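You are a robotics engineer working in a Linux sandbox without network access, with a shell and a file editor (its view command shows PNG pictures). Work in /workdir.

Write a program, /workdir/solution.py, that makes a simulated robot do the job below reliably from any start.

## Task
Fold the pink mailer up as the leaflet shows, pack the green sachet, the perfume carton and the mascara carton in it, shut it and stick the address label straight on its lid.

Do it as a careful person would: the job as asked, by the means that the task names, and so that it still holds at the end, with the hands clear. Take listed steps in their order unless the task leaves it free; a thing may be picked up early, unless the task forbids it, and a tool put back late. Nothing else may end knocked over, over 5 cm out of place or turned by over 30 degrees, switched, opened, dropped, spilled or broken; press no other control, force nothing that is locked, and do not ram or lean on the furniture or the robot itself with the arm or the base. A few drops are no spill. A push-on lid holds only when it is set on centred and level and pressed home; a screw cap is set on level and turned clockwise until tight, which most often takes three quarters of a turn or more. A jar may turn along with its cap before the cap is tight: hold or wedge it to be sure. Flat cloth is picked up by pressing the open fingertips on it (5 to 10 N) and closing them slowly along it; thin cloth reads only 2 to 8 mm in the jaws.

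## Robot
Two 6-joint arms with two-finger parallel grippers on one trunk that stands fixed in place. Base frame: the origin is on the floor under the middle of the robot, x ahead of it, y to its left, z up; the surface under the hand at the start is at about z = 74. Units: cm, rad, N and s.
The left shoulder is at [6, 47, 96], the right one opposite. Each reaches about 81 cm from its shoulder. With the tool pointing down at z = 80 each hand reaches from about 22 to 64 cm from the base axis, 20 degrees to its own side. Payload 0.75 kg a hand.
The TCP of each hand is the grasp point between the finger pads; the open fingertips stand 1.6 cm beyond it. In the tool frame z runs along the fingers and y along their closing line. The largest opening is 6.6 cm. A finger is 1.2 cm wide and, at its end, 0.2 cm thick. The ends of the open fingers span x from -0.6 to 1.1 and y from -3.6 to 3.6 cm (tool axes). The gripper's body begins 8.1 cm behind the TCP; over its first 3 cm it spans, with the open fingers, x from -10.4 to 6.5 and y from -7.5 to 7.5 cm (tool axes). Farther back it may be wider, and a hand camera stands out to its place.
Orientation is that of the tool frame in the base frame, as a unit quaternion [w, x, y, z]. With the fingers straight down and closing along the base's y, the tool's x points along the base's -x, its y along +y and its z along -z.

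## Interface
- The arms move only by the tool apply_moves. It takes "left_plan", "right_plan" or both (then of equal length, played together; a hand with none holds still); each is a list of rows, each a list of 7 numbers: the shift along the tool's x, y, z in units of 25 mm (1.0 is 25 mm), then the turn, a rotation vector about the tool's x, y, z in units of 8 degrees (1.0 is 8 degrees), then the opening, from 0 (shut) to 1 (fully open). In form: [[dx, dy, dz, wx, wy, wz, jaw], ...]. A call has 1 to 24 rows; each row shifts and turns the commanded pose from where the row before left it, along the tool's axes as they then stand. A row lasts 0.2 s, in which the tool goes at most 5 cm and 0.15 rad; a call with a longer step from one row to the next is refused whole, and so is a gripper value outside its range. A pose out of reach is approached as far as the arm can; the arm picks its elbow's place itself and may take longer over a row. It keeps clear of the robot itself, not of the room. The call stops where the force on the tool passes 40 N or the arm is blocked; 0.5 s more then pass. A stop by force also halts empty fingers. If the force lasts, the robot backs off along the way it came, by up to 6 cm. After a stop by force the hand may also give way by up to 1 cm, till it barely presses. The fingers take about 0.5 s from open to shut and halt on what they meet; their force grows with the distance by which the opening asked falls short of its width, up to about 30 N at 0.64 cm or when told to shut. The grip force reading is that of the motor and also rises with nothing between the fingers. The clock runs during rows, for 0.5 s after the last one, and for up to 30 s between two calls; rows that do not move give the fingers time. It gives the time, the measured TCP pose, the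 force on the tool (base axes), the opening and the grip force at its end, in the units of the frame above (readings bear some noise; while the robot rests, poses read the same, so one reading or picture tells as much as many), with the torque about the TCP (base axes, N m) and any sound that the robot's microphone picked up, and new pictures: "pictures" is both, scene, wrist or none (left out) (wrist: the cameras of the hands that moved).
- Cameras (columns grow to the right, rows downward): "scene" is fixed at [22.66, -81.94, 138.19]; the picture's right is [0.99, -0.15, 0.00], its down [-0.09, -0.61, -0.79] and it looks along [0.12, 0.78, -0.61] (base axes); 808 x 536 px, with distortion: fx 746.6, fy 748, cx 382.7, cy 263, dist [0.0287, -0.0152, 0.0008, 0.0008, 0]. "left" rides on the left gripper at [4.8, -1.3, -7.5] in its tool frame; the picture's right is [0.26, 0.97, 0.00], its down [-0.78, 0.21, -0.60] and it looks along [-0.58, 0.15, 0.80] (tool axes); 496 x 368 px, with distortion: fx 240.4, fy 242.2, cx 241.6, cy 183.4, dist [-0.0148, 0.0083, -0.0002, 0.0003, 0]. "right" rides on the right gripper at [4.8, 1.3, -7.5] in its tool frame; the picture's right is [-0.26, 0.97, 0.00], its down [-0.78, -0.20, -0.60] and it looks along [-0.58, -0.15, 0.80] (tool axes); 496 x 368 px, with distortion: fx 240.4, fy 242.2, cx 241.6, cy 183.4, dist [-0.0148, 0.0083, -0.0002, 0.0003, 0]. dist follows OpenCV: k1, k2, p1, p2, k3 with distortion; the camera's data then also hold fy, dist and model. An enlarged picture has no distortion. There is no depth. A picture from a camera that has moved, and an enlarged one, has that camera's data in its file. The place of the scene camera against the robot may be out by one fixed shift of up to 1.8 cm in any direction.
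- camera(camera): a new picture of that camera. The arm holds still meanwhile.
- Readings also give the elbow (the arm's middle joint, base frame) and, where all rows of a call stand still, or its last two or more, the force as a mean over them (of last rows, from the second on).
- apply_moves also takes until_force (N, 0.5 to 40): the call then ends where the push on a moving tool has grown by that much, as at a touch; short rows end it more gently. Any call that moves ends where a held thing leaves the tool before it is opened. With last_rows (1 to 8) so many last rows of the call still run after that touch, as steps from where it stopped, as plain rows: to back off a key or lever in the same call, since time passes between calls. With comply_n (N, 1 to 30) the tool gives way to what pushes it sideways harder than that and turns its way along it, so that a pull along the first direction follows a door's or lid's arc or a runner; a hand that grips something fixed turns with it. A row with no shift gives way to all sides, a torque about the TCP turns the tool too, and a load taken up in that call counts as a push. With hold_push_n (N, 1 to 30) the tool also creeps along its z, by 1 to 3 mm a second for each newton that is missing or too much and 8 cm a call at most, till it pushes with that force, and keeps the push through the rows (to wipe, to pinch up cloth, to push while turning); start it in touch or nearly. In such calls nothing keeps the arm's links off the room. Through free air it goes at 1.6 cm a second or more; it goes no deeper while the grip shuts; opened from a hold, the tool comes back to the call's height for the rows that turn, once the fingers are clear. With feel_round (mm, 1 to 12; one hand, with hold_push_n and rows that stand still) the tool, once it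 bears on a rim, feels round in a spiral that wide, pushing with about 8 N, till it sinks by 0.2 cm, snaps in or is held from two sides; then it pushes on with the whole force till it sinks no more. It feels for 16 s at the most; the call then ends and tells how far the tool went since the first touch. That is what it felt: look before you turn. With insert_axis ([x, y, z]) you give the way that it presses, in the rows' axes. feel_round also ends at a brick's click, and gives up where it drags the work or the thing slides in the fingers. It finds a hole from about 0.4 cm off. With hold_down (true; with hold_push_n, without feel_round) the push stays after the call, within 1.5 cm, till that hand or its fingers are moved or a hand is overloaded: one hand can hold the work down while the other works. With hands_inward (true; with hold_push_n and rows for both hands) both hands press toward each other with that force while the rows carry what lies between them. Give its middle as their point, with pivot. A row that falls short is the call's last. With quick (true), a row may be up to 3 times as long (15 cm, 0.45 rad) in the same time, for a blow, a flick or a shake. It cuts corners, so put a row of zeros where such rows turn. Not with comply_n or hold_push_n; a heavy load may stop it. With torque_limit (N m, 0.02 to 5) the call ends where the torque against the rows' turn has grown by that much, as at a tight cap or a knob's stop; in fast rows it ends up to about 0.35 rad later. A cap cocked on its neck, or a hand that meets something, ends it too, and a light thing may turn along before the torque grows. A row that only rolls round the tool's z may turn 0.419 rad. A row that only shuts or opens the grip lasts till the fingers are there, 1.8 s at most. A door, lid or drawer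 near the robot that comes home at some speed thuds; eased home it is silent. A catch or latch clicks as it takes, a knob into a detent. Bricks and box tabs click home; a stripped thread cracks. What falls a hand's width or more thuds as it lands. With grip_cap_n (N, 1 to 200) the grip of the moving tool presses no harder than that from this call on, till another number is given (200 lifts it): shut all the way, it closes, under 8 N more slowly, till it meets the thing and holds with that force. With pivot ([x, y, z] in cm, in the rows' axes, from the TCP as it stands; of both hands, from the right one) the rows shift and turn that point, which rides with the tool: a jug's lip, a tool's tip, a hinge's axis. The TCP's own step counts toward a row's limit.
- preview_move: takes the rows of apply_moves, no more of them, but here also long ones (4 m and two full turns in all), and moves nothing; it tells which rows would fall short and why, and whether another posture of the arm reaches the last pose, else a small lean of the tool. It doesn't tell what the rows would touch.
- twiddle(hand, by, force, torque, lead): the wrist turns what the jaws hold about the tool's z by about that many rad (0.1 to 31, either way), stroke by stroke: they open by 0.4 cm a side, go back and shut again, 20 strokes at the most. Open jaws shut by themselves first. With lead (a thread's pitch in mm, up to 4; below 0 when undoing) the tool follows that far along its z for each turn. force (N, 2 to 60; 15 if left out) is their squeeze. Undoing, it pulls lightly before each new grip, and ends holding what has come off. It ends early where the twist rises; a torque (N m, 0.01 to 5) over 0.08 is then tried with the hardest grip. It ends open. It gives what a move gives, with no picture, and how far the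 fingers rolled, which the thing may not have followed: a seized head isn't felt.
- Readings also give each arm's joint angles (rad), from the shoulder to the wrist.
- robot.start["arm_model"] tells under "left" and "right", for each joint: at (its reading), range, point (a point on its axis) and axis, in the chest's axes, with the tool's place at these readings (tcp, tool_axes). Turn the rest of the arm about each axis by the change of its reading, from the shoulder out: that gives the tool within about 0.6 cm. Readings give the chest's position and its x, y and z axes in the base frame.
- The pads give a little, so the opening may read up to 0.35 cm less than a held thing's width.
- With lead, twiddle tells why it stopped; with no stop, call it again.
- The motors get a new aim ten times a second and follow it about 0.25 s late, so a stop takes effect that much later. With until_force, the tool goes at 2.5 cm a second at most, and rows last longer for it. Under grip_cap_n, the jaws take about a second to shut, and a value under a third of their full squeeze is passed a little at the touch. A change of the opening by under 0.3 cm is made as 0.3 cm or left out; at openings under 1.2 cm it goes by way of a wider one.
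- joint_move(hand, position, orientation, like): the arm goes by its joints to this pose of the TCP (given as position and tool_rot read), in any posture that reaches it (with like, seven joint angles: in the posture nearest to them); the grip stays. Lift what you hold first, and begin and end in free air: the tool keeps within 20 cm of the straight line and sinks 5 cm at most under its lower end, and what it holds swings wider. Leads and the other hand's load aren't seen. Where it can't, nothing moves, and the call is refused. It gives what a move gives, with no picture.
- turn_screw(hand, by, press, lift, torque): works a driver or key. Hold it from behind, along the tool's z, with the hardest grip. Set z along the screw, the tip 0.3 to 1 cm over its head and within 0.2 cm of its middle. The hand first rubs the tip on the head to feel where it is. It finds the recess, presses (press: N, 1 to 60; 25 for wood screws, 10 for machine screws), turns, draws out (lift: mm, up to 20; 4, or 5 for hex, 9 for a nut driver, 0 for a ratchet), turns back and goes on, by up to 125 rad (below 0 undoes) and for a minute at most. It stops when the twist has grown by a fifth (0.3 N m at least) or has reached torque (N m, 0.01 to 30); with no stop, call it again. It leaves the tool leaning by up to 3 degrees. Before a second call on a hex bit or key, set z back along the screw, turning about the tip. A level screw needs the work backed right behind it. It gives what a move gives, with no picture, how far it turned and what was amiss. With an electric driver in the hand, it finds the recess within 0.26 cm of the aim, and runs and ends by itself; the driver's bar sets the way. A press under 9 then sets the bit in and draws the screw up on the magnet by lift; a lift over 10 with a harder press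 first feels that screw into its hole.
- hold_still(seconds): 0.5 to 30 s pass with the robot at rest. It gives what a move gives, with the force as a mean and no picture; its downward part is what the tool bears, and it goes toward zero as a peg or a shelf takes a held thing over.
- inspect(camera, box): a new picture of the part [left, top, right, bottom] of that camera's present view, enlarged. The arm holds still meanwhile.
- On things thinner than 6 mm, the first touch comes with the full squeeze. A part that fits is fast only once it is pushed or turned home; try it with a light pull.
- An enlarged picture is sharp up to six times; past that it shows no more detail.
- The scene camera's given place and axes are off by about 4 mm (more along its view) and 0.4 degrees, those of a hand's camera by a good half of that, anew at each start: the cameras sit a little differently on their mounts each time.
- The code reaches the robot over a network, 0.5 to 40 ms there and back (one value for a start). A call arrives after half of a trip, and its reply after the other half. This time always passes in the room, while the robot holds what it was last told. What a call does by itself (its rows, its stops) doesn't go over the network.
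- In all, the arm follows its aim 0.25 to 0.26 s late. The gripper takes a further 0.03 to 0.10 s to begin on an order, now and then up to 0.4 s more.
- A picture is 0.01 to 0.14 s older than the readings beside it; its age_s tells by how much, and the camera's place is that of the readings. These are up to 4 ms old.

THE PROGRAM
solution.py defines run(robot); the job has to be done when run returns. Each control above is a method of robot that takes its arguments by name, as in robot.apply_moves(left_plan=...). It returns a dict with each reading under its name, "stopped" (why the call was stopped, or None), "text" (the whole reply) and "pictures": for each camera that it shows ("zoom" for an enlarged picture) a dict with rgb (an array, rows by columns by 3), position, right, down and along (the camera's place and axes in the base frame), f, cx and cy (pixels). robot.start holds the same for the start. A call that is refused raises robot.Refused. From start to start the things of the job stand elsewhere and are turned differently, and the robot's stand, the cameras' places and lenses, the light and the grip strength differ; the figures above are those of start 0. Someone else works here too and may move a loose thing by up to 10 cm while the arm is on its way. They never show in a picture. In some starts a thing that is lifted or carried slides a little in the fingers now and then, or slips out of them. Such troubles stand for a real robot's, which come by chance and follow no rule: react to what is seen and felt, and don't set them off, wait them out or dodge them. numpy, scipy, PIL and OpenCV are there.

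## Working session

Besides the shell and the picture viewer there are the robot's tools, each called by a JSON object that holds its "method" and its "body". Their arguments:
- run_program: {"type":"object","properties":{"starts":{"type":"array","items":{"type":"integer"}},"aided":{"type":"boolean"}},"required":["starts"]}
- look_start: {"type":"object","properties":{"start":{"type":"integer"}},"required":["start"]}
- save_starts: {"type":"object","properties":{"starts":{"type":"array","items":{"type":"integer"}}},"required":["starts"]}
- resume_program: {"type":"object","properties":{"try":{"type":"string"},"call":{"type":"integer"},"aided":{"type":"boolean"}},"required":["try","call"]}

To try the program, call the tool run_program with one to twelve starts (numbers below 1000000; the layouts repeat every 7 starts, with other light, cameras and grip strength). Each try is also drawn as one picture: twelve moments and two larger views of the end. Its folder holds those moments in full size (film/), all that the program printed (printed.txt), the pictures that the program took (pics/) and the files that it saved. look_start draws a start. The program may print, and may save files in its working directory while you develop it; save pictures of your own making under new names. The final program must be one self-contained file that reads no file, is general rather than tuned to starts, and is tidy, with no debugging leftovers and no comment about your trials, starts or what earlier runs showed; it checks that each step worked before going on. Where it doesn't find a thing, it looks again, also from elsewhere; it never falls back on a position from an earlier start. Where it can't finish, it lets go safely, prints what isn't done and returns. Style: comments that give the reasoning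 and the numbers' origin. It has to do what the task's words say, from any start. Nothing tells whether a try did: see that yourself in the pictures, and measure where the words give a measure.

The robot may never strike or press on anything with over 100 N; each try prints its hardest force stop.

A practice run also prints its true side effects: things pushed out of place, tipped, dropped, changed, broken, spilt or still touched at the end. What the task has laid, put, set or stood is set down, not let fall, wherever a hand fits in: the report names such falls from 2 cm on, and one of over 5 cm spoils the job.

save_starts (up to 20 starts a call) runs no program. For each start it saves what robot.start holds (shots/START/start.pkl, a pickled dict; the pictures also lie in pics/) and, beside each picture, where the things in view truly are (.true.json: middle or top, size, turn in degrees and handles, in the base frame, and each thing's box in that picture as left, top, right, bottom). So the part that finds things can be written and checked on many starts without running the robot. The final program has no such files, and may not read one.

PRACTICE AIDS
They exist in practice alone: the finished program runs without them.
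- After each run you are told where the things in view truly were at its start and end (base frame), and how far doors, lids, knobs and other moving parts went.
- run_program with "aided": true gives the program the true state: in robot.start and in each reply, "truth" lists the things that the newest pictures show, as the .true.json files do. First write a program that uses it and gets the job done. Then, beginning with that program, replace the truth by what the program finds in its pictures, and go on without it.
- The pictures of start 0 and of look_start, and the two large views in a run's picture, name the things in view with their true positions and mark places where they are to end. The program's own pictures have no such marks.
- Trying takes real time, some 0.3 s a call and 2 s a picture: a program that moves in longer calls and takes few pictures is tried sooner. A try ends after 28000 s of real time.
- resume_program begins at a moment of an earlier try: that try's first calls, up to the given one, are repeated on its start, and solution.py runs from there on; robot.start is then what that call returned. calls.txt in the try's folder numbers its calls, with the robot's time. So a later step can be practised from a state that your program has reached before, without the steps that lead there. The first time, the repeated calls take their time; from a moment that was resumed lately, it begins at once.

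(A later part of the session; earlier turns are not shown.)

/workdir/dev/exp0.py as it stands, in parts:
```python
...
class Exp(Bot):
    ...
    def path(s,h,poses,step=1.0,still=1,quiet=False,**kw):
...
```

```bash
cd /workdir/dev; cat p3_view.py p4_belief.py
```

```text
PINK = 0.17         # log(R B / G^2) is about 0.33 on the card and 0 or less on table, block and goods


class View:
    """One picture with its camera, and the colour maps that the fitting reads."""

    def __init__(self, picture, hand=None, q=None):
        self.hand, self.q, self.spread = hand, q, SHOT_SPREAD * (1 if hand else 0.2)
        self.rgb = picture["rgb"]
        self.eye = np.array(picture["position"], float)
        self.axes = Rotation.from_matrix(np.array([picture[k] for k in ("right", "down", "along")]).T).as_matrix()
        self.given = self.eye, self.axes
        self.focal = vec(picture["f"], picture.get("fy", picture["f"]))
        self.centre = vec(picture["cx"], picture["cy"])
        self.dist = np.array(picture.get("dist", np.zeros(5)), float)
        smooth = cv2.GaussianBlur(self.rgb.astype(np.float32), (0, 0), 0.7)
        log = np.log(smooth + 8)
        self.colour = np.dstack([log[..., 0] - 2 * log[..., 1] + log[..., 2], log.mean(2)])
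        self.pink = cv2.GaussianBlur(self.colour[..., 0], (0, 0), 0.8) > PINK
        # The robot is black. Opening keeps the card's own dark cut edges, which are thin, out of its mask.
        dark = (smooth.max(2) < 62) | ((smooth.max(2) < 85) & ~self.pink)
        self.robot = cv2.morphologyEx(dark.astype(np.uint8), cv2.MORPH_OPEN, np.ones((7, 7), np.uint8))
        self.pink &= self.robot == 0
        self.evidence = ((2.0 * self.pink - 1) * (self.robot == 0)).astype(np.float32)
        self.maps = np.dstack([self.colour, self.pink, self.robot]).astype(np.float32)

    def project(self, points):
        """Pixels and depths of base-frame points."""
        c = (points - self.eye) @ self.axes
        x = c[..., :2] / np.maximum(c[..., 2:], 0.2)
        r2 = np.minimum((x * x).sum(-1, keepdims=True), 2.0)
        k1, k2, p1, p2 = self.dist[:4]
        x = x * (1 + k1 * r2 + k2 * r2 * r2 + 2 * np.clip(x, -2, 2) @ vec(p2, p1)[:, None]) + vec(p2, p1) * r2
        return x * self.focal + self.centre, c[..., 2]

    def rays(self, pixels):
        K = np.array([[self.focal[0], 0, self.centre[0]], [0, self.focal[1], self.centre[1]], [0, 0, 1]])
        x = cv2.undistortPoints(np.asarray(pixels, float).reshape(-1, 1, 2), K, self.dist).reshape(-1, 2)
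        return np.c_[x, np.ones(len(x))] @ self.axes.T

    def on_level(self, pixels, z):
        d = self.rays(pixels)
        return self.eye + d * ((z - self.eye[2]) / d[:, 2])[:, None]

    def sample(self, pixels, maps=None):
        p = pixels.astype(np.float32)
        return cv2.remap(self.maps if maps is None else maps, p[..., 0], p[..., 1], cv2.INTER_LINEAR, borderMode=cv2.BORDER_REPLICATE)

    def inside(self, pixels, margin=3):
        h, w = self.rgb.shape[:2]
        return (pixels > margin).all(-1) & (pixels < vec(w - 1 - margin, h - 1 - margin)).all(-1)


def rims_seen(view, state, R, t, panels=None):
    """The rim points of the faces turned to the camera: number, place, pixel, picture normal, and how
    many pixels a centimetre's shift along each base axis moves them along that normal."""
    bent = np.abs(np.r_[9, state[6:]]) > 0.45       # a crease that is nearly flat shows no edge
    keep = bent[RIM_CREASE]
    k = np.nonzero(keep if panels is None else keep & panels[RIM_PANEL])[0]
    i = RIM_PANEL[k]
    normal = R[i, :, 2]
    P = np.einsum("nij,nj->ni", R[i], RIM_POINT[k]) + t[i]
    facing = ((view.eye - P) * normal).sum(1)
    P += normal * (np.sign(facing) * HALF)[:, None]
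    pixel, depth = view.project(P)
    ok = (depth > 2) & view.inside(pixel) & (np.abs(facing) > 0.1 * norm(view.eye - P, axis=1))
    ok[ok] = ~hidden(R, t, view.eye, P[ok], i[ok])
    k, i, normal, P, pixel, depth = (x[ok] for x in (k, i, normal, P, pixel, depth))
    out = np.einsum("nij,nj->ni", R[i], RIM_OUT[k])
    plane = np.cross(np.cross(normal, out), P - view.eye)
    plane *= np.sign((plane * out).sum(1))[:, None]
    n = (plane @ view.axes)[:, :2]
    size = norm(n, axis=1)[:, None]
    return k, P, pixel, n / size, plane / size * (view.focal[0] / depth)[:, None]


def find_edges(view, pixel, n, reach):
    """For each rim point the offset along n of the likeliest edge with pink on its inner side (nan: none)."""
    span = int(min(reach.max(), 40)) + 6
    steps = np.arange(-span, span + 1.0)
    line = pixel[:, None] + steps[:, None] * n[:, None]
    across = n[:, None, ::-1] * vec(1, -1)
    seen = sum(view.sample(line + a * across) for a in (-1.5, 0, 1.5)) / 3
    change = seen[:, 2:, :2] - seen[:, :-2, :2]
    strength = np.hypot(np.minimum(change[..., 0], 0) * 1.3, change[..., 1])
    a, b, c = strength[:, 1:-3], strength[:, 2:-2], strength[:, 3:-1]
    steps = steps[3:-3]
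    good = (b > a) & (b >= c) & (b > 0.045) & (seen[:, :-6, 2] > 0.6) & (seen[:, 6:, 3] < 0.3)
    good &= (np.abs(steps) < reach[:, None]) & view.inside(line[:, 3:-3])
    merit = np.where(good, np.minimum(b, 0.15) * np.exp(-1.5 * (steps / reach[:, None]) ** 2), 0)
    rows, best = np.arange(len(pixel)), merit.argmax(1)
    a, b, c = a[rows, best], b[rows, best], c[rows, best]
    offset = steps[best] + 0.5 * (a - c) / np.minimum(a - 2 * b + c, -1e-6)
    return np.where(merit[rows, best] > 0, offset, np.nan), seen[:, span, 3] > 0.3


# What is estimated: the mailer's state, the scene camera's offset, and for each arm six joint
# offsets, its mount on the stand and its camera's mount on the gripper.
BOX, SCENE = slice(0, 22), slice(22, 28)
ARM = {"left": slice(28, 46), "right": slice(46, 64)}
SIZE = 64
ARM_SPREAD = np.r_[rad([1.0, 0.4, 0.4, 3, 3, 3]), 0.7, 0.4, 0.3, rad([0.35, 0.35, 0.1]), [0.2] * 3, rad([0.15] * 3)]
SCENE_SPREAD = np.r_[[1.2] * 3, rad([0.4] * 3)]
SHOT_SPREAD = np.r_[[0.06] * 3, rad([0.12] * 3)]    # noise of the readings that place one picture
# Outline of the left hand's open fingertips as its camera sees them (the right hand's is its mirror image).
FINGER_OUTLINE = np.array([[[1.38, 4.27, -0.97], [0.83, 3.22, 1.65], [-0.19, 3.22, 1.65], [-0.78, 3.24, -0.97]],
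                           [[-1.06, -3.58, -0.97], [-0.2, -3.35, 1.65], [0.86, -3.36, 1.65], [1.38, -4.47, -0.97]]])


def true_chain(hand, q, x):
    """chain() with the arm's estimated errors."""
    e = x[ARM[hand]]
    p, R, points, axes = chain(hand, q + e[:6])
    B, S = rotv(e[9:12]), SHOULDER[hand]
    return S + e[6:9] + B @ (p - S), B @ R, S + e[6:9] + (points - S) @ B.T, axes @ B.T


def aim(view, x, jitter=np.zeros(6)):
    """Put the view's camera where the estimate x has it; gives how its shift and turn depend on x."""
    J = np.zeros((6, SIZE))
    if view.hand is None:
        eye, axes = view.given[0] + x[SCENE][:3], rotv(x[SCENE][3:]) @ view.given[1]
        J[:, SCENE] = np.eye(6)
    else:
        p0, R0 = chain(view.hand, view.q)[:2]
        p, R, points, spin = true_chain(view.hand, view.q, x)
        mount = x[ARM[view.hand]][12:]
        eye = p + R @ ((view.given[0] - p0) @ R0 + mount[:3])
        axes = R @ rotv(mount[3:]) @ R0.T @ view.given[1]
        I, O = np.eye(3), np.zeros((3, 3))
        J[:, ARM[view.hand]] = np.block([[np.cross(spin, eye - points).T, I, np.cross(I, eye - points[0]).T, R, O],
                                         [spin.T, O, I, O, R]])
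    view.eye, view.axes = eye + jitter[:3], rotv(jitter[3:]) @ axes
    return J


def solve_robustly(J, r, sigma, tolerance, info, pull):
    """A least-squares step that heeds the prior (info, pull) and discounts residuals beyond the tolerance."""
    step = np.zeros(len(pull))
    for _ in range(4):
        w = 1 / (sigma ** 2 * (1 + ((r - J @ step) / tolerance) ** 2) ** 2)
        H = J.T @ (J * w[:, None]) + info
        step = np.linalg.solve(H, J.T @ (w * r) + info @ pull)
    return step, H


class Belief:
    """Mean and covariance of all that is estimated, updated from the card's edges in the pictures."""

    def __init__(self):
        self.x = np.zeros(SIZE)
        flat = np.r_[10, 10, 1, 0.01, 1e-4, 1e-4, [1e-3] * 16]
        self.cov = np.diag(np.r_[flat, SCENE_SPREAD, ARM_SPREAD, ARM_SPREAD] ** 2)

    def sight_fingers(self, view):
        """The open fingertips show how the camera sits on the gripper."""
        a, b = FINGER_OUTLINE[:, :-1].reshape(-1, 1, 3), FINGER_OUTLINE[:, 1:].reshape(-1, 1, 3)
        mirror = vec(1, SIDE[view.hand], 1)
        points = (a + (b - a) * np.linspace(0.2, 0.8, 6)[:, None]).reshape(-1, 3) * mirror
        along = np.repeat((b - a)[:, 0], 6, 0) * mirror
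        grey = cv2.GaussianBlur(view.rgb.astype(np.float32).mean(2), (0, 0), 1.0)
        info, x = np.linalg.inv(self.cov), self.x.copy()
        mount = slice(ARM[view.hand].stop - 6, ARM[view.hand].stop)
        for reach in (16, 10, 5, 3):
            aim(view, x)
            p, R = true_chain(view.hand, view.q, x)[:2]
            P = p + points @ R.T
            pixel, depth = view.project(P)
            plane = np.cross(P - view.eye, along @ R.T) * SIDE[view.hand]
            n = (plane @ view.axes)[:, :2]
            size = norm(n, axis=1)[:, None]
            g = plane / size * (view.focal[0] / depth)[:, None]
            steps = np.arange(-reach, reach + 0.1, 0.25)
            seen = view.sample(pixel[:, None] + steps[:, None] * (n / size)[:, None], grey)
            rise = seen[:, 8:] - seen[:, :-8]
            ok = rise.max(1) > 12
            J = np.zeros((ok.sum(), SIZE))
            J[:, mount] = -np.c_[g @ R, np.cross(P - view.eye, g) @ R][ok]
            step, H = solve_robustly(J, steps[4:-4][rise.argmax(1)][ok], 2.0, reach, info, self.x - x)
            x += step
        self.x, self.cov = x, np.linalg.inv(H)

    def fit(self, views, guess=None, jitters=None, reaches=(0.8, 0.6, 0.4, 0.3, 0.2, 0.2)):
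        """Gauss-Newton on the rims from the guess on; reaches (cm) is how far each round looks for an edge."""
        total = SIZE + 6 * len(views)
        info = np.diag(np.r_[np.zeros(SIZE), np.concatenate([v.spread for v in views]) ** -2.0])
        info[:SIZE, :SIZE] = np.linalg.inv(self.cov)
        prior = np.r_[self.x, np.zeros(total - SIZE)]
        x = prior.copy()
        if guess is not None:
            x[:SIZE] = guess
        if jitters is not None:
            x[SIZE:] = np.ravel(jitters)
        for reach in reaches:
            R, t = placed(x[BOX])
            spin, pivot = np.einsum("nij,nj->ni", R, AXIS)[1:], (np.einsum("nij,nj->ni", R, HINGE) + t)[1:]
            rows = []
            for number, view in enumerate(views):
                own = slice(SIZE + 6 * number, SIZE + 6 * number + 6)
                camera = aim(view, x[:SIZE], x[own])
                k, P, pixel, n, g = rims_seen(view, x[BOX], R, t)
                if len(k) == 0:
                    continue
                scale = view.focal[0] / norm(P - view.eye, axis=1)
                span = np.clip(reach * scale, 2.5, 30)
                offset = find_edges(view, pixel, n, span)[0]
                ok = ~np.isnan(offset)
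                k, P, g, scale, span, offset = (a[ok] for a in (k, P, g, scale, span, offset))
                J = np.zeros((len(k), total))
                J[:, own] = -np.c_[g, np.cross(P - view.eye, g)]
                J[:, :SIZE] = J[:, own] @ camera
                turn = np.cross(P - t[0], g)
                J[:, :6] = np.c_[g[:, :2], turn[:, 2], g[:, 2], turn[:, :2]]
                J[:, 6:22] = (np.cross(P, g) @ spin.T - g @ np.cross(spin, pivot).T) * CARRIES[1:, RIM_PANEL[k]].T
                # Neighbouring points share their errors, so each counts as several times less sure than it is.
                rows.append((J, offset, np.hypot(1.2, 0.08 * scale) * np.where(RIM_CREASE[k] > 0, 2, 1), 0.6 * span))
            if not rows:
                return self.x, self.cov
            step, H = solve_robustly(*(np.concatenate(column) for column in zip(*rows)), info, prior - x)
            x += step
        return x[:SIZE], np.linalg.inv(H)[:SIZE, :SIZE]

    def swivel(self, view, x, limit=9):
        """The turn of a camera that best lays the model's outline on the pink region."""
        aim(view, x)
        P, _, n = rims_seen(view, x[BOX], *placed(x[BOX]))[1:4]
        evidence = cv2.GaussianBlur(view.evidence, (0, 0), 3)
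        start, best = view.axes, (0, np.zeros(3))
        if len(P) > 10:
            for turn in rad(list(product(np.arange(-limit, limit + 1), np.arange(-limit, limit + 1), (-6, -3, 0, 3, 6)))):
                view.axes = start @ rotv(turn)
                pixel = view.project(P)[0]
                inner, outer = view.sample(np.array([pixel - 4 * n, pixel + 4 * n]), evidence)
                best = max(best, ((inner - outer)[view.inside(pixel)].sum(), start @ turn), key=lambda b: b[0])
        return np.r_[0, 0, 0, best[1]]

    def locate_flat(self, views):
        """Place and yaw of the flat blank: its shape is slid over the pink seen on the table's plane."""
        cell = 0.5
        xs, ys = np.arange(-10, 90, cell), np.arange(-55, 55, cell)
        grid = np.dstack([*np.meshgrid(xs, ys), np.full((len(ys), len(xs)), TABLE + 2 * HALF)])
        evidence = 0
        for view in views:
            aim(view, self.x)
            pixel, depth = view.project(grid)
            evidence = evidence + view.sample(pixel, view.evidence) * (view.inside(pixel) & (depth > 2))
        best = (-np.inf,)
        for yaw in rad(np.arange(-180, 180, 3)):
            shape = np.zeros((129, 129), np.float32)
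            for outline in OUTLINE:
                cv2.fillPoly(shape, [np.round(((outline @ rz(yaw).T)[:, :2] / cell + 64) * 16).astype(np.int32)], 1, shift=4)
            _, score, _, (i, j) = cv2.minMaxLoc(cv2.filter2D(evidence.astype(np.float32), -1, shape, borderType=cv2.BORDER_CONSTANT))
            best = max(best, (score, xs[i], ys[j], yaw))
        return best[0] * cell ** 2, vec(*best[1:])
```

```bash
cd /workdir/dev; cat p5_rig.py d_dev.py d_truth.py e1.py sim.py mk.sh mont.py
```

```text
class Blocked(Exception):
    """The robot stopped a move before its end."""


# A waypoint in the base frame: the place midway between the fingertips, the tool's axes, the opening,
# the push wanted on the surroundings (N), and the most the tips may travel in a row on the way there.
Way = namedtuple("Way", "tip R jaw push step")


class Rig:
    """Moves the true fingertips along waypoints, through the estimated errors of the arms."""

    def __init__(self, robot):
        self.robot, self.last, self.belief = robot, robot.start, Belief()
        self.command, self.q, self.lag, self.way, self.rows = {}, {}, {}, {}, {}
        for hand in HANDS:
            self.resync(hand, 1.0)

    def resync(self, hand, jaw):
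        """Take the measured pose as the commanded one, as the robot does after a stop."""
        self.command[hand] = read_pose(self.last, hand)
        self.q[hand], self.lag[hand], self.rows[hand] = read_joints(self.last, hand), np.zeros(6), []
        self.way[hand] = Way(*self.pose(hand), jaw, np.zeros(3), 1)

    def pose(self, hand):
        p, R = true_chain(hand, read_joints(self.last, hand), self.belief.x)[:2]
        return p + R @ TIP, R

    def frame(self):
        x, y, yaw = self.belief.x[:3]
        return vec(x, y, TABLE), rz(yaw)

    def at(self, hand, place, lean, jaw, finger=0, push=(0, 0, 0), step=4.0, frame=None):
        """A waypoint in the mailer's frame, mirrored so that one description serves both hands.

        place and push are (toward the lid, toward this hand's side, up from the table). lean is
        (azimuth, tilt, roll) as for tool(), the azimuth counted from the lid's direction toward the
        other hand's side. finger 1 or -1 puts that finger's tip at the place; with roll 90, finger 1
        is the lower one."""
        origin, B = frame or self.frame()
        s = SIDE[hand]
        R = B @ tool(-s * lean[0], lean[1], -s * lean[2])
        tip = origin + B @ (vec(*place) * (1, s, 1)) - R[:, 1] * s * finger * HALF_OPEN * jaw
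        return Way(tip, R, jaw, B @ (vec(*push) * (1, s, 1)), step)

    def motor_angles(self, hand, tip, R, near):
        """The joint readings at which the true fingertips are at this pose."""
        e = self.belief.x[ARM[hand]]
        B, S = rotv(e[9:12]), SHOULDER[hand]
        q = joints(hand, S + (tip - R @ TIP - S - e[6:9]) @ B, B.T @ R, near + e[:6])
        return None if q is None else q - e[:6]

    def add_row(self, hand, tip, R, jaw, push):
        q = self.motor_angles(hand, tip, R, self.q[hand])
        if q is None:
            raise Blocked(f"the {hand} hand cannot reach {tip.round(1)}")
        # Friction leaves each joint behind its command by LAG, and a push bends it by torque / STIFFNESS.
        self.lag[hand] = np.clip(self.lag[hand] + 2 * (q - self.q[hand]), -LAG, LAG)
        self.q[hand] = q
        points, axes = chain(hand, q)[2:]
        goal = chain(hand, q + self.lag[hand] - SAG + np.cross(axes, (tip - points) / 100) @ push / STIFFNESS)[:2]
        p, A = self.command[hand]
        parts = int(max(norm(goal[0] - p) / 4.9, norm(logr(A.T @ goal[1])) / 0.148)) + 1
        shift, turn = (goal[0] - p) / parts, logr(A.T @ goal[1]) / parts
        for i in range(parts):
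            self.rows[hand].append([*map(float, shift @ A @ rotv(turn * i) / 2.5), *map(float, deg(turn) / 8), float(jaw)])
        self.command[hand] = goal

    def plan(self, ways):
        """Queue {hand: waypoints}; the hands set out together, after all that was queued before."""
        for hand, path in ways.items():
            for b in path:
                a = self.way[hand]
                turn = logr(a.R.T @ b.R)
                count = int(max(norm(b.tip - a.tip) / b.step, norm(turn) / 0.135, norm(b.push - a.push) / 8) - 1e-6) + 1
                for t in np.arange(1, count + 1) / count:
                    tip, jaw, push = (u + (v - u) * t for u, v in ((a.tip, b.tip), (a.jaw, b.jaw), (a.push, b.push)))
                    self.add_row(hand, tip, a.R @ rotv(turn * t), np.clip(jaw, 0, 1), push)
                self.way[hand] = b
        self.pause(0)

    def pause(self, rows):
        length = max(map(len, self.rows.values())) + rows
        for hand in HANDS:
            self.rows[hand] += [[0] * 6 + [float(self.way[hand].jaw)]] * (length - len(self.rows[hand]))

    def call(self, name, **arguments):
        reply = getattr(self.robot, name)(**arguments)
        self.last = {**self.last, "pictures": {}, **reply}
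        return reply

    def play(self, pictures=None, chunk=24, **options):
        """Send the queued rows. A picture is up to 0.14 s older than its readings, so a still row precedes it."""
        self.pause(1 if pictures else 0)
        rows, self.rows = self.rows, {hand: [] for hand in HANDS}
        count = len(rows["left"])
        for i in range(0, count, chunk):
            if pictures and i + chunk >= count:
                options["pictures"] = pictures
            reply = self.call("apply_moves", **{hand + "_plan": rows[hand][i:i + chunk] for hand in HANDS}, **options)
            if reply["stopped"]:
                for hand in HANDS:
                    self.resync(hand, rows[hand][i][6])
                raise Blocked(reply["stopped"])

    def views(self):
        return [View(picture, *((name, read_joints(self.last, name)) if name in HANDS else ()))
                for name, picture in self.last["pictures"].items()]

SHORT={n:(n[0].upper() if n[0] in 'lr' and ' ' in n else '')+{'front':'F','back':'B','lid':'Lid','flap':'Flap','outer':'o','top':'t','inner':'i','front ear':'fe','back ear':'be','wing':'w','floor':''}[n.split(' ',1)[1] if ' ' in n else n] for n in NAMES}
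def fmt(v): return ' '.join(f'{a:.1f}' for a in v)
def angles(st): return ' '.join(f'{SHORT[n]}={deg(st[5+i]):.0f}' for i,n in enumerate(NAMES) if i and abs(deg(st[5+i]))>1.5)
class Dev(Rig):
    """aided harness: truth for the mailer, vision for the arms, resumable"""
    verbose=True
    def __init__(s,robot):
        s.n=0; s.hist=[]; s.true=np.zeros(22); s.shift=np.zeros(3); s.memo={}
        super().__init__(robot)
        if robot.start['clock']>0:
            best=None
            for f in sorted(glob.glob('/workdir/runs/*/hist2.pkl'))[-40:]:
                for e in pickle.load(open(f,'rb')):
                    d=abs(e[0]-robot.start['clock'])*.1+np.abs(np.array(e[1])-robot.start['left_position']).sum()+np.abs(np.array(e[2])-robot.start['right_position']).sum()
                    if best is None or d<=best[0]: best=(d,e)
            d=pickle.loads(best[1][3]); print('resume',round(best[0],2),best[1][4])
            s.belief.x,s.belief.cov=d.pop('x'),d.pop('cov'); s.way={h:Way(*w) for h,w in d.pop('way').items()}; s.__dict__.update(d)
        s.upd()
    def upd(s):
        if 'truth' in s.last: s.true=truth_state(s.last['truth'],s.true)
    def mark(s,name):
        d=dict(x=s.belief.x,cov=s.belief.cov,way={h:tuple(w) for h,w in s.way.items()},**{k:getattr(s,k) for k in('command','q','lag','true','shift','memo','n')})
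        s.hist.append((s.last['clock'],s.last['left_position'],s.last['right_position'],pickle.dumps(d),name)); pickle.dump(s.hist,open('hist2.pkl','wb'))
        print('== mark',name,'call',s.n,'t',s.last['clock'])
    def call(s,name,**k):
        r=super().call(name,**k); s.n+=1; s.upd()
        if r.get('pictures'): pickle.dump({**{k:v for k,v in s.last.items() if k!='arm_model'},'x':s.belief.x.copy(),'cov':s.belief.cov.copy(),'true':s.true.copy(),'shift':s.shift},open(f'pic{s.n:03d}.pkl','wb'))
        extra=[l for l in r['text'].split('\n') if any(w in l for w in('short','stopped','sound','click','heard'))]
        if extra: print('  !!',extra)
        if s.verbose and name=='apply_moves':
            o,B=s.frame(); line=f"{s.n} {s.last['clock']:.1f}"
            for h in HANDS:
                if np.abs(np.array(k[h+'_plan'])[:,:6]).sum()>0: line+=f" {h[0]} {fmt((s.pose(h)[0]-o)@B*vec(1,SIDE[h],1))} F {' '.join('%.0f'%f for f in s.last[h+'_wrist_force']@B*vec(1,SIDE[h],1))} w{s.last[h+'_grip_width']:.1f};"
            m=[t for t in s.last.get('truth',[]) if t['name']=='pink mailer']
            print(line,angles(s.true),'|',fmt(s.true[:3]*vec(1,1,57.3)),*[f"z{t['centre'][2]} t{t['tilt']}" for t in m if t['tilt'] or t['centre'][2]>74.2])
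        return r
    def sync(s):
        s.belief.x[BOX]=s.true; s.belief.x[:3]+=s.shift
    def start(s):
        B=s.belief; V=s.views()
        for v in V:
            if v.hand: B.sight_fingers(v)
        B.x[:3]=B.locate_flat(V)[1]
        B.x,B.cov=B.fit(V,None,[B.swivel(v,B.x,9 if v.hand else 2) for v in V],(1.5,1.2,1,.8,.6,.4,.3,.2,.2))
        for place,lean in (((4,13,16),(90,15,90)),((4,12,14),(90,60,170))):
            s.plan({h:[s.at(h,place,lean,1)] for h in HANDS}); s.play('wrist'); V=s.views()
            B.x,B.cov=B.fit(V,None,[B.swivel(v,B.x,4) for v in V])
        s.shift=B.x[:3]-s.true[:3]; print('shift',s.shift)
    def ang(s,n): return deg(s.true[5+INDEX[n]])

import pickle,glob,os,time
np.set_printoptions(precision=2, suppress=True, linewidth=170)
TN={'front wall':'front','back wall':'back','lid':'lid','tuck flap':'flap'}
for h in HANDS: TN.update({h+' outer wall':h+' outer',h+' wall top':h+' top',h+' inner wall':h+' inner',h+' front ear':h+' front ear',h+' back ear':h+' back ear',h+' lid wing':h+' wing'})
def truth_state(T,st=None):
    st=np.zeros(22) if st is None else st.copy()
    D={t['name']:t for t in T}
    for n,t in D.items():
        if n[12:] in TN: st[5+INDEX[TN[n[12:]]]]=rad(t['now'])
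        elif 'now' in t: print('unknown',n)
    if 'pink mailer' in D:
        m=D['pink mailer']; st[:4]=*m['centre'][:2],rad(m['yaw']+90),0
        A=[np.zeros(2)];B=[m['centre'][:2]]
        R,t=placed(np.r_[0,0,0,0,0,0,st[6:]])
        for n,x in D.items():
            if n[12:] in TN:
                i=INDEX[TN[n[12:]]]
                if 'ear' in n or 'wing' in n: continue
                A.append((R[i]@HINGE[i]+t[i])[:2]);B.append(x['pivot'][:2])
        if len(A)>4 and m['tilt']<1:
            A=np.array(A)@[1,1j];B=np.array(B)@[1,1j]
            y=np.angle(((B-B.mean())*np.conj(A-A.mean())).sum()); c=B.mean()-np.exp(1j*y)*A.mean(); st[:3]=c.real,c.imag,y
    return st
def other(h): return HANDS[h=='left']
def press(b,h,place,lean,F=16,jaw=0):
    u,v=place
    return [b.at(h,(u,v,4),lean,jaw),b.at(h,(u,v,.7),lean,jaw,step=2),b.at(h,(u,v,.3),lean,jaw,push=(0,0,-F),step=1)]
def rise(b,h,dz,step=3):
    w=b.way[h]; return [w._replace(tip=w.tip+(0,0,min(dz,1)),push=np.zeros(3),step=1),w._replace(tip=w.tip+(0,0,dz),push=np.zeros(3),step=step)]
def drag(b,goal,span=7):
    lean=(90,20,90)
    b.plan({h:press(b,h,(2,span),lean,10) for h in HANDS})
    x0=b.belief.x[:3].copy()
    for t in np.linspace(0,1,5)[1:]:
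        x=x0+(goal-x0)*t; fr=vec(x[0],x[1],74),rz(x[2]); d=(goal-x0)[:2]
        b.plan({h:[b.at(h,(2,span,.3),lean,0,push=(0,0,-10),step=1.2,frame=fr)] for h in HANDS})
    b.pause(1); b.plan({h:rise(b,h,3) for h in HANDS}); b.expect(goal); b.play(); b.sync()
def run(robot):
    b=Dev(robot); b.start(); b.mark('cal')
    drag(b,vec(35.5,2,0)); b.mark('dragged')
    H=(75,45,75); W=(90,12,90); u=18.4; hv=8.18; L=5.37
    b.plan({'left':press(b,'left',(u,1),H,18),'right':[b.at('right',(10,14,7),W,1,1),b.at('right',(u,hv+L+1,3),W,1,1)]}); b.play('both'); b.sync()
    b.plan({'right':[b.at('right',(u,hv+L+.8,.05),W,1,1,push=(0,0,-2),step=1.5),b.at('right',(u,hv+L-.2,.05),W,1,1,push=(0,-3,-2),step=.5)]}); b.play()
    def arc(a,r,F=0,lean=W,step=.4):
        a=rad(a); return b.at('right',(u,hv+r*np.cos(a),.05+r*np.sin(a)),lean,1,1,push=(0,-F*np.cos(a),-F*np.sin(a)),step=step)
    for aa in ((4,8,12),(16,20,25),(30,35,40),(45,50,55),(60,65,70)):
        b.plan({'right':[arc(a,L-.25-min(.4,a*.02),3) for a in aa]}); b.play()
    b.plan({'right':[arc(60,L+2,step=1)]}); b.play('both'); b.mark('wing')
"""offline check: python dev/sim.py script.py [layout] ; prints reach, singularity and clearances of every play()"""
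import sys,json,glob
for f in ('p1_motion','p2_model','p3_view','p4_belief','p5_rig','d_truth','d_dev'): exec(open(f'/workdir/dev/{f}.py').read())
def boxes(jaw):
    B={'rail':((-3.6,-7.5,-10.3),(2.5,7.5,-7.5)),'cube':((2.5,-2.4,-9.2),(6.2,2.4,-6.8)),'brkt':((-11.5,-2.5,-14),(-6.5,2.5,-9.5)),'arm':((-6.5,-1.5,-15),(-3,1.5,-12)),'motor':((-3.3,-3.3,-22),(3.3,3.3,-10))}
    for s in(1,-1):
        for z0,z1,hx,y in((-1.5,-.3,1.15,1.25),(-2.8,-1.5,1.5,1.75),(-4,-2.8,1.9,2.15),(-7.5,-4,2.5,2.5)):
            a,b=sorted((s*(3.3*jaw+.2),s*(3.3*jaw+y))); B[f'fin{s}{z0}']=((.2-hx,a,z0),(.2+hx,b,z1))
    return B
def cloud(lo,hi,d=1.0): return np.array(list(product(*[np.linspace(a,b,max(2,int((b-a)/d)+1)) for a,b in zip(lo,hi)])))
def sdf(P,lo,hi):
    q=np.abs(P-(vec(*lo)+hi)/2)-(vec(*hi)-lo)/2; return (norm(np.maximum(q,0),axis=1)+np.minimum(q.max(1),0)).min()
GRID=[]
for o,(n,off) in zip(OUTLINE,SIDES):
    g=cloud(o.min(0),o.max(0),.6); g=g[(g@n.T>=off-.02).all(1)]; GRID.append(np.r_[np.unique(g,axis=0),o])
OBS={'stand':cloud((10,-50,80),(17.5,50,83.3),2),'block':cloud((26,-40,76.4),(54,-26.5,76.4),2),'cartons':cloud((29,-39,78.1),(44,-28,78.1),1.5),'sachet':cloud((45,-37,76),(51,-29,82.4),1.5),'feeder':cloud((31,32,74),(54,46,81.5),2),'leaflet':cloud((66,-20,74),(66,20,74),2)}
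class Fake:
    class Refused(Exception): pass
    def __init__(s): s.start=pickle.load(open('/workdir/shots/2/start.pkl','rb'))
class Sim(Dev):
    def __init__(s,robot):
        super().__init__(robot); s.track={h:[] for h in HANDS}; s.t=0; s.true[:3]=[float(a) for a in (sys.argv[2].split(',') if len(sys.argv)>2 else (36,2,0))]; s.true[2]=rad(s.true[2]); s.sync()
    def start(s):
        s.plan({h:[s.at(h,(4,12,14),(90,60,170),1)] for h in HANDS}); s.play()
    def mark(s,n): print('==',n,'t %.0f'%s.t)
    def add_row(s,h,tip,R,jaw,push):
        super().add_row(h,tip,R,jaw,push); s.track[h]+=[(tip,R,jaw,s.q[h])]*(len(s.rows[h])-len(s.track[h]))
    def pause(s,n):
        super().pause(n)
        for h in HANDS: w=s.way[h]; s.track[h]+=[(w.tip,w.R,w.jaw,s.q[h])]*(len(s.rows[h])-len(s.track[h]))
    def call(s,*a,**k): return {'stopped':None,'text':''}
    def play(s,*a,**k):
        n=len(s.rows['left']); s.t+=n*.2+.5*np.ceil(n/24); R,t=placed(s.true); before=getattr(s,'shape',s.true.copy()); s.shape=s.true.copy()
        out={}
        def note(key,d,i):
            if d<out.get(key,(9,))[0]: out[key]=(d,i)
        for i in sorted(set(list(range(0,n,2))+[n-1])) if n else []:
            for h in HANDS:
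                tip,A,jaw,q=s.track[h][i]; p=tip-A@TIP; Bx=boxes(jaw); loc=lambda P:(P-p)@A
                note(h[0]+' q5',abs(q[4])*3,i); note(h[0]+' reach',60-norm(p-HAND*A[:,2]-SHOULDER[h])-1,i); note(h[0]+' q46',(3.05-max(abs(q[3]),abs(q[5])))*3,i)
                if i: note(h[0]+' qdot',3-10*abs(q-s.track[h][i-1][3]).max()+1,i)
                o=HANDS[h=='left']; t2,A2,j2,_=s.track[o][i]; other=np.concatenate([cloud(*b,2) for b in boxes(j2).values()])@A2.T+t2-A2@TIP
                for nm,(lo,hi) in Bx.items():
                    nm=nm[:3] if nm[:3]=='fin' else nm
                    note(f'{h[0]} {nm}-table',(cloud(lo,hi,99)@A.T+p)[:,2].min()-74+(.6 if nm=='fin' else 0),i)
                    if h=='left': note(f'l {nm}-other',sdf(loc(other),lo,hi),i)
                    for on,P in OBS.items(): note(f'{h[0]} {nm}-{on}',sdf(loc(P),lo,hi),i)
                    if i==n-1 or s.whole:
                        for j in range(17):
                            if abs(R[j,2,2])<.999 or t[j,2]>75: note(f'{h[0]} {nm}-{SHORT[NAMES[j]]}',sdf(loc(GRID[j]@R[j].T+t[j]),lo,hi)-.15,i)
        print(f'{sys._getframe(1).f_code.co_name}:{sys._getframe(1).f_lineno} rows {n}',' '.join(f'[{k} {d:.1f}@{i}]' for k,(d,i) in out.items() if d<0.8))
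        s.rows={h:[] for h in HANDS}; s.track={h:[] for h in HANDS}
    whole=False
    def expect(s,pose=None,**k):
        for n,a in k.items(): s.true[5+[SHORT[x] for x in NAMES].index(n)]=rad(a)
        if pose is not None: s.true[:3]=pose
Dev.expect=lambda s,*a,**k:None
Dev=Sim; OFFLINE=True
exec(compile(open(sys.argv[1]).read(),'script','exec')); run(Fake())
#!/bin/bash
# dev build: parts + aided harness + script
cd /workdir/dev; cat p1_motion.py p2_model.py p3_view.py p4_belief.py p5_rig.py d_truth.py d_dev.py > ../solution.py
echo "Dev.expect=lambda s,*a,**k:None; OFFLINE=False" >> ../solution.py; cat "$@" >> ../solution.py
import sys,cv2,numpy as np,glob
# usage: mont.py cols width files...
cols=int(sys.argv[1]); W=int(sys.argv[2]); ims=[]
for f in sys.argv[3:]:
    i=cv2.imread(f); h=int(i.shape[0]*W/i.shape[1]); i=cv2.resize(i,(W,h),interpolation=cv2.INTER_AREA)
    cv2.putText(i,f.split('/')[-1][:-4],(3,12),0,0.4,(0,255,255),1); ims.append(i)
rows=[]
for k in range(0,len(ims),cols):
    r=ims[k:k+cols]; H=max(i.shape[0] for i in r)
    r=[np.pad(i,((0,H-i.shape[0]),(0,0),(0,0))) for i in r]; r+= [np.zeros((H,W,3),np.uint8)]*(cols-len(r)); rows.append(np.hstack(r))
cv2.imwrite('/workdir/dev/m.png',np.vstack(rows))
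```

View /workdir/start0/pics/000_scene.png

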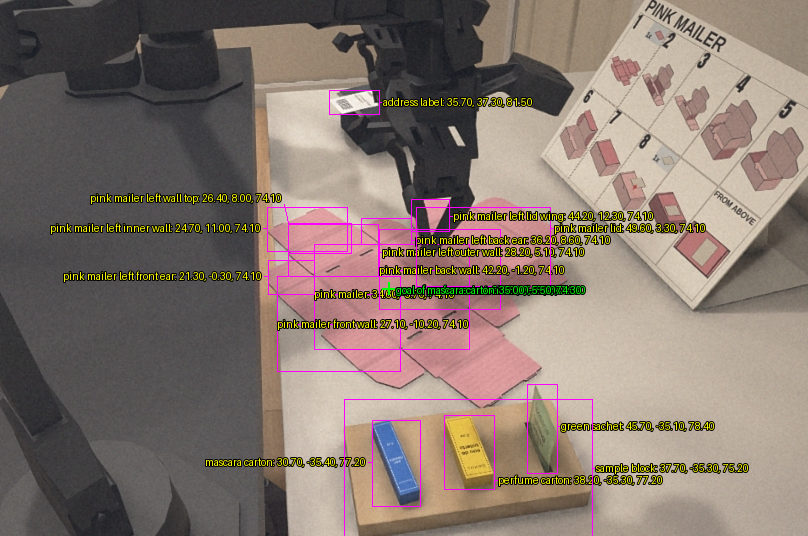

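```bash
cd /workdir; python -c "
import json
T=json.load(open('shots/2/pics/000_scene.true.json')) if __import__('os').path.exists('shots/2/pics/000_scene.true.json') else None
import glob
print(glob.glob('shots/2/*')+glob.glob('shots/2/pics/*'))
for t in (T if isinstance(T,list) else T.get('things',T)): print({k:v for k,v in t.items() if k!='box'})
"; ls runs/002_start3/pics runs/003_start0/pics | head -60; cat dev/v0.py
```

```text
['shots/2/start.pkl', 'shots/2/pics', 'shots/2/pics/000_scene.png', 'shots/2/pics/000_left.json', 'shots/2/pics/000_left.png', 'shots/2/pics/000_scene.json', 'shots/2/pics/000_scene.true.json', 'shots/2/pics/000_right.true.json', 'shots/2/pics/000_right.png', 'shots/2/pics/000_left.true.json', 'shots/2/pics/000_right.json']
{'name': 'pink mailer', 'centre': [37.0, -1.5, 74.1], 'size': [18.6, 11.3, 0.3], 'yaw': -85.0, 'tilt': 0, 'foot_top_z': [74.0, 74.3]}
{'name': 'green sachet', 'centre': [46.6, -34.2, 78.4], 'size': [6.0, 0.6, 8.0], 'yaw': -90.0, 'tilt': 0, 'foot_top_z': [74.4, 82.4]}
{'name': 'pink mailer inside', 'top': [37.4, -1.5, 74.3], 'size': [14.2, 8.6], 'yaw': -85.0}
{'name': 'perfume carton', 'centre': [39.1, -34.2, 77.2], 'size': [7.5, 2.8, 1.7], 'yaw': -87.0, 'tilt': 0, 'foot_top_z': [76.4, 78.1]}
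{'name': 'mascara carton', 'centre': [31.6, -34.2, 77.2], 'size': [9.0, 2.0, 1.7], 'yaw': -81.0, 'tilt': 0, 'foot_top_z': [76.4, 78.1]}
{'name': 'address label', 'centre': [38.8, 37.5, 81.5], 'size': [6.0, 8.5, 0.0], 'yaw': -105.0, 'tilt': 0, 'foot_top_z': [81.4, 81.6]}
{'name': 'pink mailer left outer wall', 'centre': [35.8, 10.9, 74.1], 'moves': 'turns', 'axis': [1.0, 0.09, 0.0], 'pivot': [36.1, 7.8, 74.1], 'now': -0.0, 'shut_open': [90.0, 0.0]}
{'name': 'pink mailer left front ear', 'centre': [27.3, 9.2, 74.1], 'handles': [[27.5, 11.1, 74.1]], 'moves': 'turns', 'axis': [1.0, 0.09, 0.0], 'pivot': [27.3, 6.6, 74.1], 'now': -0.0, 'shut_open': [90.0, 0.0]}
{'name': 'pink mailer front wall', 'centre': [28.2, -2.3, 74.1], 'moves': 'turns', 'axis': [-0.09, 1.0, 0.0], 'pivot': [31.3, -2.0, 74.1], 'now': 0.0, 'shut_open': [90.0, 0.0]}
{'name': 'pink mailer left wall top', 'centre': [35.5, 14.4, 74.1], 'moves': 'turns', 'axis': [1.0, 0.09, 0.0], 'pivot': [35.6, 14.1, 74.1], 'now': 0.0, 'shut_open': [90.0, 0.0]}
{'name': 'pink mailer left back ear', 'centre': [44.6, 10.7, 74.1], 'handles': [[44.0, 12.6, 74.1]], 'moves': 'turns', 'axis': [1.0, 0.09, 0.0], 'pivot': [45.0, 8.2, 74.1], 'now': 0.0, 'shut_open': [90.0, 0.0]}
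{'name': 'pink mailer back wall', 'centre': [45.7, -0.7, 74.1], 'moves': 'turns', 'axis': [0.09, -1.0, 0.0], 'pivot': [42.6, -1.0, 74.1], 'now': -0.0, 'shut_open': [90.0, 0.0]}
{'name': 'pink mailer left inner wall', 'centre': [35.2, 17.8, 74.1], 'handles': [[35.0, 20.1, 74.1]], 'moves': 'turns', 'axis': [1.0, 0.09, 0.0], 'pivot': [35.5, 14.7, 74.1], 'now': 0.0, 'shut_open': [90.0, 0.0]}
{'name': 'pink mailer right outer wall', 'centre': [38.1, -14.0, 74.1], 'moves': 'turns', 'axis': [-1.0, -0.09, 0.0], 'pivot': [37.8, -10.8, 74.1], 'now': -0.0, 'shut_open': [90.0, 0.0]}
{'name': 'pink mailer right front ear', 'centre': [29.4, -13.7, 74.1], 'handles': [[29.9, -15.6, 74.1]], 'moves': 'turns', 'axis': [-1.0, -0.09, 0.0], 'pivot': [28.9, -11.3, 74.1], 'now': -0.0, 'shut_open': [90.0, 0.0]}
{'name': 'pink mailer left lid wing', 'centre': [53.4, 10.5, 74.1], 'handles': [[54.4, 12.9, 74.1]], 'moves': 'turns', 'axis': [1.0, 0.09, 0.0], 'pivot': [53.4, 8.2, 74.1], 'now': 0.0, 'shut_open': [90.0, 0.0]}
runs/002_start3/pics:
000_left.json
000_left.png
000_right.json
000_right.png
000_scene.json
000_scene.png
001_zoom.json
001_zoom.png
002_zoom.json
002_zoom.png
003_zoom.json
003_zoom.png
004_zoom.json
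004_zoom.png
005_zoom.json
005_zoom.png
006_zoom.json
006_zoom.png

runs/003_start0/pics:
000_left.json
000_left.png
000_right.json
000_right.png
000_scene.json
000_scene.png
009_scene.json
009_scene.png
010_zoom.json
010_zoom.png
011_zoom.json
011_zoom.png
012_zoom.json
012_zoom.png
013_zoom.json
013_zoom.png
014_zoom.json
014_zoom.png
015_zoom.json
015_zoom.png
016_left.json
016_left.png
016_scene.json
016_scene.png
017_left.json
017_left.png
017_scene.json
017_scene.png
018_left.json
018_left.png
018_scene.json
018_scene.png
037_left.json
037_left.png
037_scene.json
037_scene.png
038_zoom.json
038_zoom.png
039_left.json
import sys,glob,json,pickle,time
exec(open('/workdir/dev/p1_motion.py').read()); exec(open('/workdir/dev/p2_model.py').read())
np.set_printoptions(precision=2, suppress=True, linewidth=170)
def loadpic(f):
    d=json.load(open(f.replace('.png','.json'))); d={k:np.array(v) if isinstance(v,list) else v for k,v in d.items()}
    d['rgb']=cv2.imread(f)[:,:,::-1].copy(); return d
exec(open('/workdir/dev/p3_view.py').read()); exec(open('/workdir/dev/p4_belief.py').read())
TN={'front wall':'front','back wall':'back','lid':'lid','tuck flap':'flap'}
for h in HANDS: TN.update({h+' outer wall':h+' outer',h+' wall top':h+' top',h+' inner wall':h+' inner',h+' front ear':h+' front ear',h+' back ear':h+' back ear',h+' lid wing':h+' wing'})
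def truth_state(T,st=None):
    st=np.zeros(22) if st is None else st.copy()
    D={t['name']:t for t in T}
    for n,t in D.items():
        if n[12:] in TN: st[5+INDEX[TN[n[12:]]]]=rad(t['now'])
        elif 'now' in t: print('unknown',n)
    if 'pink mailer' in D:
        m=D['pink mailer']; st[:4]=*m['centre'][:2],rad(m['yaw']+90),0
        A=[np.zeros(2)];B=[m['centre'][:2]]
        R,t=placed(np.r_[0,0,0,0,0,0,st[6:]])
        for n,x in D.items():
            if n[12:] in TN:
                i=INDEX[TN[n[12:]]]
                if 'ear' in n or 'wing' in n: continue
                A.append((R[i]@HINGE[i]+t[i])[:2]);B.append(x['pivot'][:2])
        if len(A)>4 and m['tilt']<1:
            A=np.array(A)@[1,1j];B=np.array(B)@[1,1j]
            y=np.angle(((B-B.mean())*np.conj(A-A.mean())).sum()); c=B.mean()-np.exp(1j*y)*A.mean(); st[:3]=c.real,c.imag,y
    return st
def draw(view,state,z=2,off=True):
    im=cv2.resize(view.rgb[:,:,::-1],None,fx=z,fy=z,interpolation=cv2.INTER_CUBIC)
    R,t=placed(state); k,P,px,n,g=rims_seen(view,state,R,t)
    if len(k)==0: return im
    o,occ=find_edges(view,px,n,np.full(len(k),3.0))
    for p,oo,c in zip(px,o,occ):
        cv2.circle(im,tuple(np.round(((p+.5)*z-.5)*8).astype(int)),10,(255,128,0) if c else (0,0,255) if np.isnan(oo) else (0,255,0),-1,cv2.LINE_AA,3)
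    return im
def pnp(view,state,pos=1.5,ang=0.07):
    """free camera; returns residual info"""
    e0,A0=view.eye.copy(),view.axes.copy(); R,t=placed(state)
    # coarse: rotate camera to maximise silhouette agreement
    best=None
    k,P,px,n,g=rims_seen(view,state,R,t); out=np.einsum('nij,nj->ni',R[RIM_PANEL[k]],RIM_OUT[k])
    m=cv2.GaussianBlur((view.pink*2.-1).astype(np.float32)*(view.robot==0),(0,0),3)
    for a in np.arange(-7,7.1,1):
      for b in np.arange(-7,7.1,1):
        for c in np.arange(-6,6.1,3):
            view.axes=A0@rotv(rad([a,b,c])); p,_=view.project(P); ok=view.inside(p)
            s=((view.sample((p-4*n)[None],m)-view.sample((p+4*n)[None],m))[0]*ok).sum()
            if best is None or s>best[0]: best=(s,view.axes)
    view.axes=best[1]
    W=np.diag([1/pos**2]*3+[1/ang**2]*3)
    for reach in (12,10,8,6,4,3,2.5,2.5,2.5):
        k,P,px,n,g=rims_seen(view,state,R,t)
        o,occ=find_edges(view,px,n,np.full(len(k),float(reach))); ok=~np.isnan(o)
        J=-np.c_[g,np.cross(P-view.eye,g)][ok]; r=o[ok]; d=np.zeros(6)
        x=np.r_[view.eye-e0,logr(view.axes@A0.T)]
        for it in range(4):
            w=1/(1+((r-J@d)/(reach/4))**2)
            H=J.T@(J*w[:,None])+W; d=np.linalg.solve(H,J.T@(w*r)-W@x)
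        view.eye=view.eye+d[:3]; view.axes=rotv(d[3:])@view.axes
    return dict(k=k[ok],r=r-J@d,g=g[ok],n=ok.sum(),N=(~occ).sum(),cov=np.linalg.inv(H),e0=e0,A0=A0)

def views_of(r,names=('scene','left','right')):
    return [View(p,*((c,read_joints(r,c)) if c in HANDS else ())) for c,p in r['pictures'].items() if c in names]
```

```bash
cd /workdir; python dev/mont.py 2 800 runs/002_start3/pics/001_zoom.png runs/002_start3/pics/002_zoom.png runs/002_start3/pics/003_zoom.png runs/002_start3/pics/004_zoom.png; python -c "
import json
T=json.load(open('shots/2/pics/000_scene.true.json'))
print(T if not isinstance(T,list) else len(T))
" | cut -c1-600; cat runs/016_start2/calls.txt | head -5; ls runs/016_start2 runs/016_start2/film
```

```text
{'time_s': 0.0, 'things': [{'name': 'pink mailer', 'centre': [37.0, -1.5, 74.1], 'size': [18.6, 11.3, 0.3], 'yaw': -85.0, 'tilt': 0, 'foot_top_z': [74.0, 74.3], 'box': [346, 275, 428, 336]}, {'name': 'green sachet', 'centre': [46.6, -34.2, 78.4], 'size': [6.0, 0.6, 8.0], 'yaw': -90.0, 'tilt': 0, 'foot_top_z': [74.4, 82.4], 'box': [425, 196, 439, 227]}, {'name': 'pink mailer inside', 'top': [37.4, -1.5, 74.3], 'size': [14.2, 8.6], 'yaw': -85.0}, {'name': 'perfume carton', 'centre': [39.1, -34.2, 77.2], 'size': [7.5, 2.8, 1.7], 'yaw': -87.0, 'tilt': 0, 'foot_top_z': [76.4, 78.1], 'box': [443, 21
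1 2.0 s apply_moves
2 3.7 s apply_moves
3 5.4 s apply_moves
4 7.5 s apply_moves
5 9.9 s apply_moves
runs/016_start2:
calls.txt
film
film.png
hist1.pkl
pic001.pkl
pic002.pkl
pic003.pkl
pic004.pkl
pic005.pkl
pic006.pkl
pic007.pkl
pic008.pkl
pic009.pkl
pic010.pkl
pic011.pkl
pic012.pkl
pic013.pkl
pic014.pkl
pic015.pkl
pic016.pkl
pics
printed.txt
solution.py

runs/016_start2/film:
00_0s.png
01_5s.png
02_5s.png
03_11s.png
04_11s.png
05_17s.png
06_17s.png
07_23s.png
08_23s.png
09_29s.png
10_29s.png
11_33s.png
```

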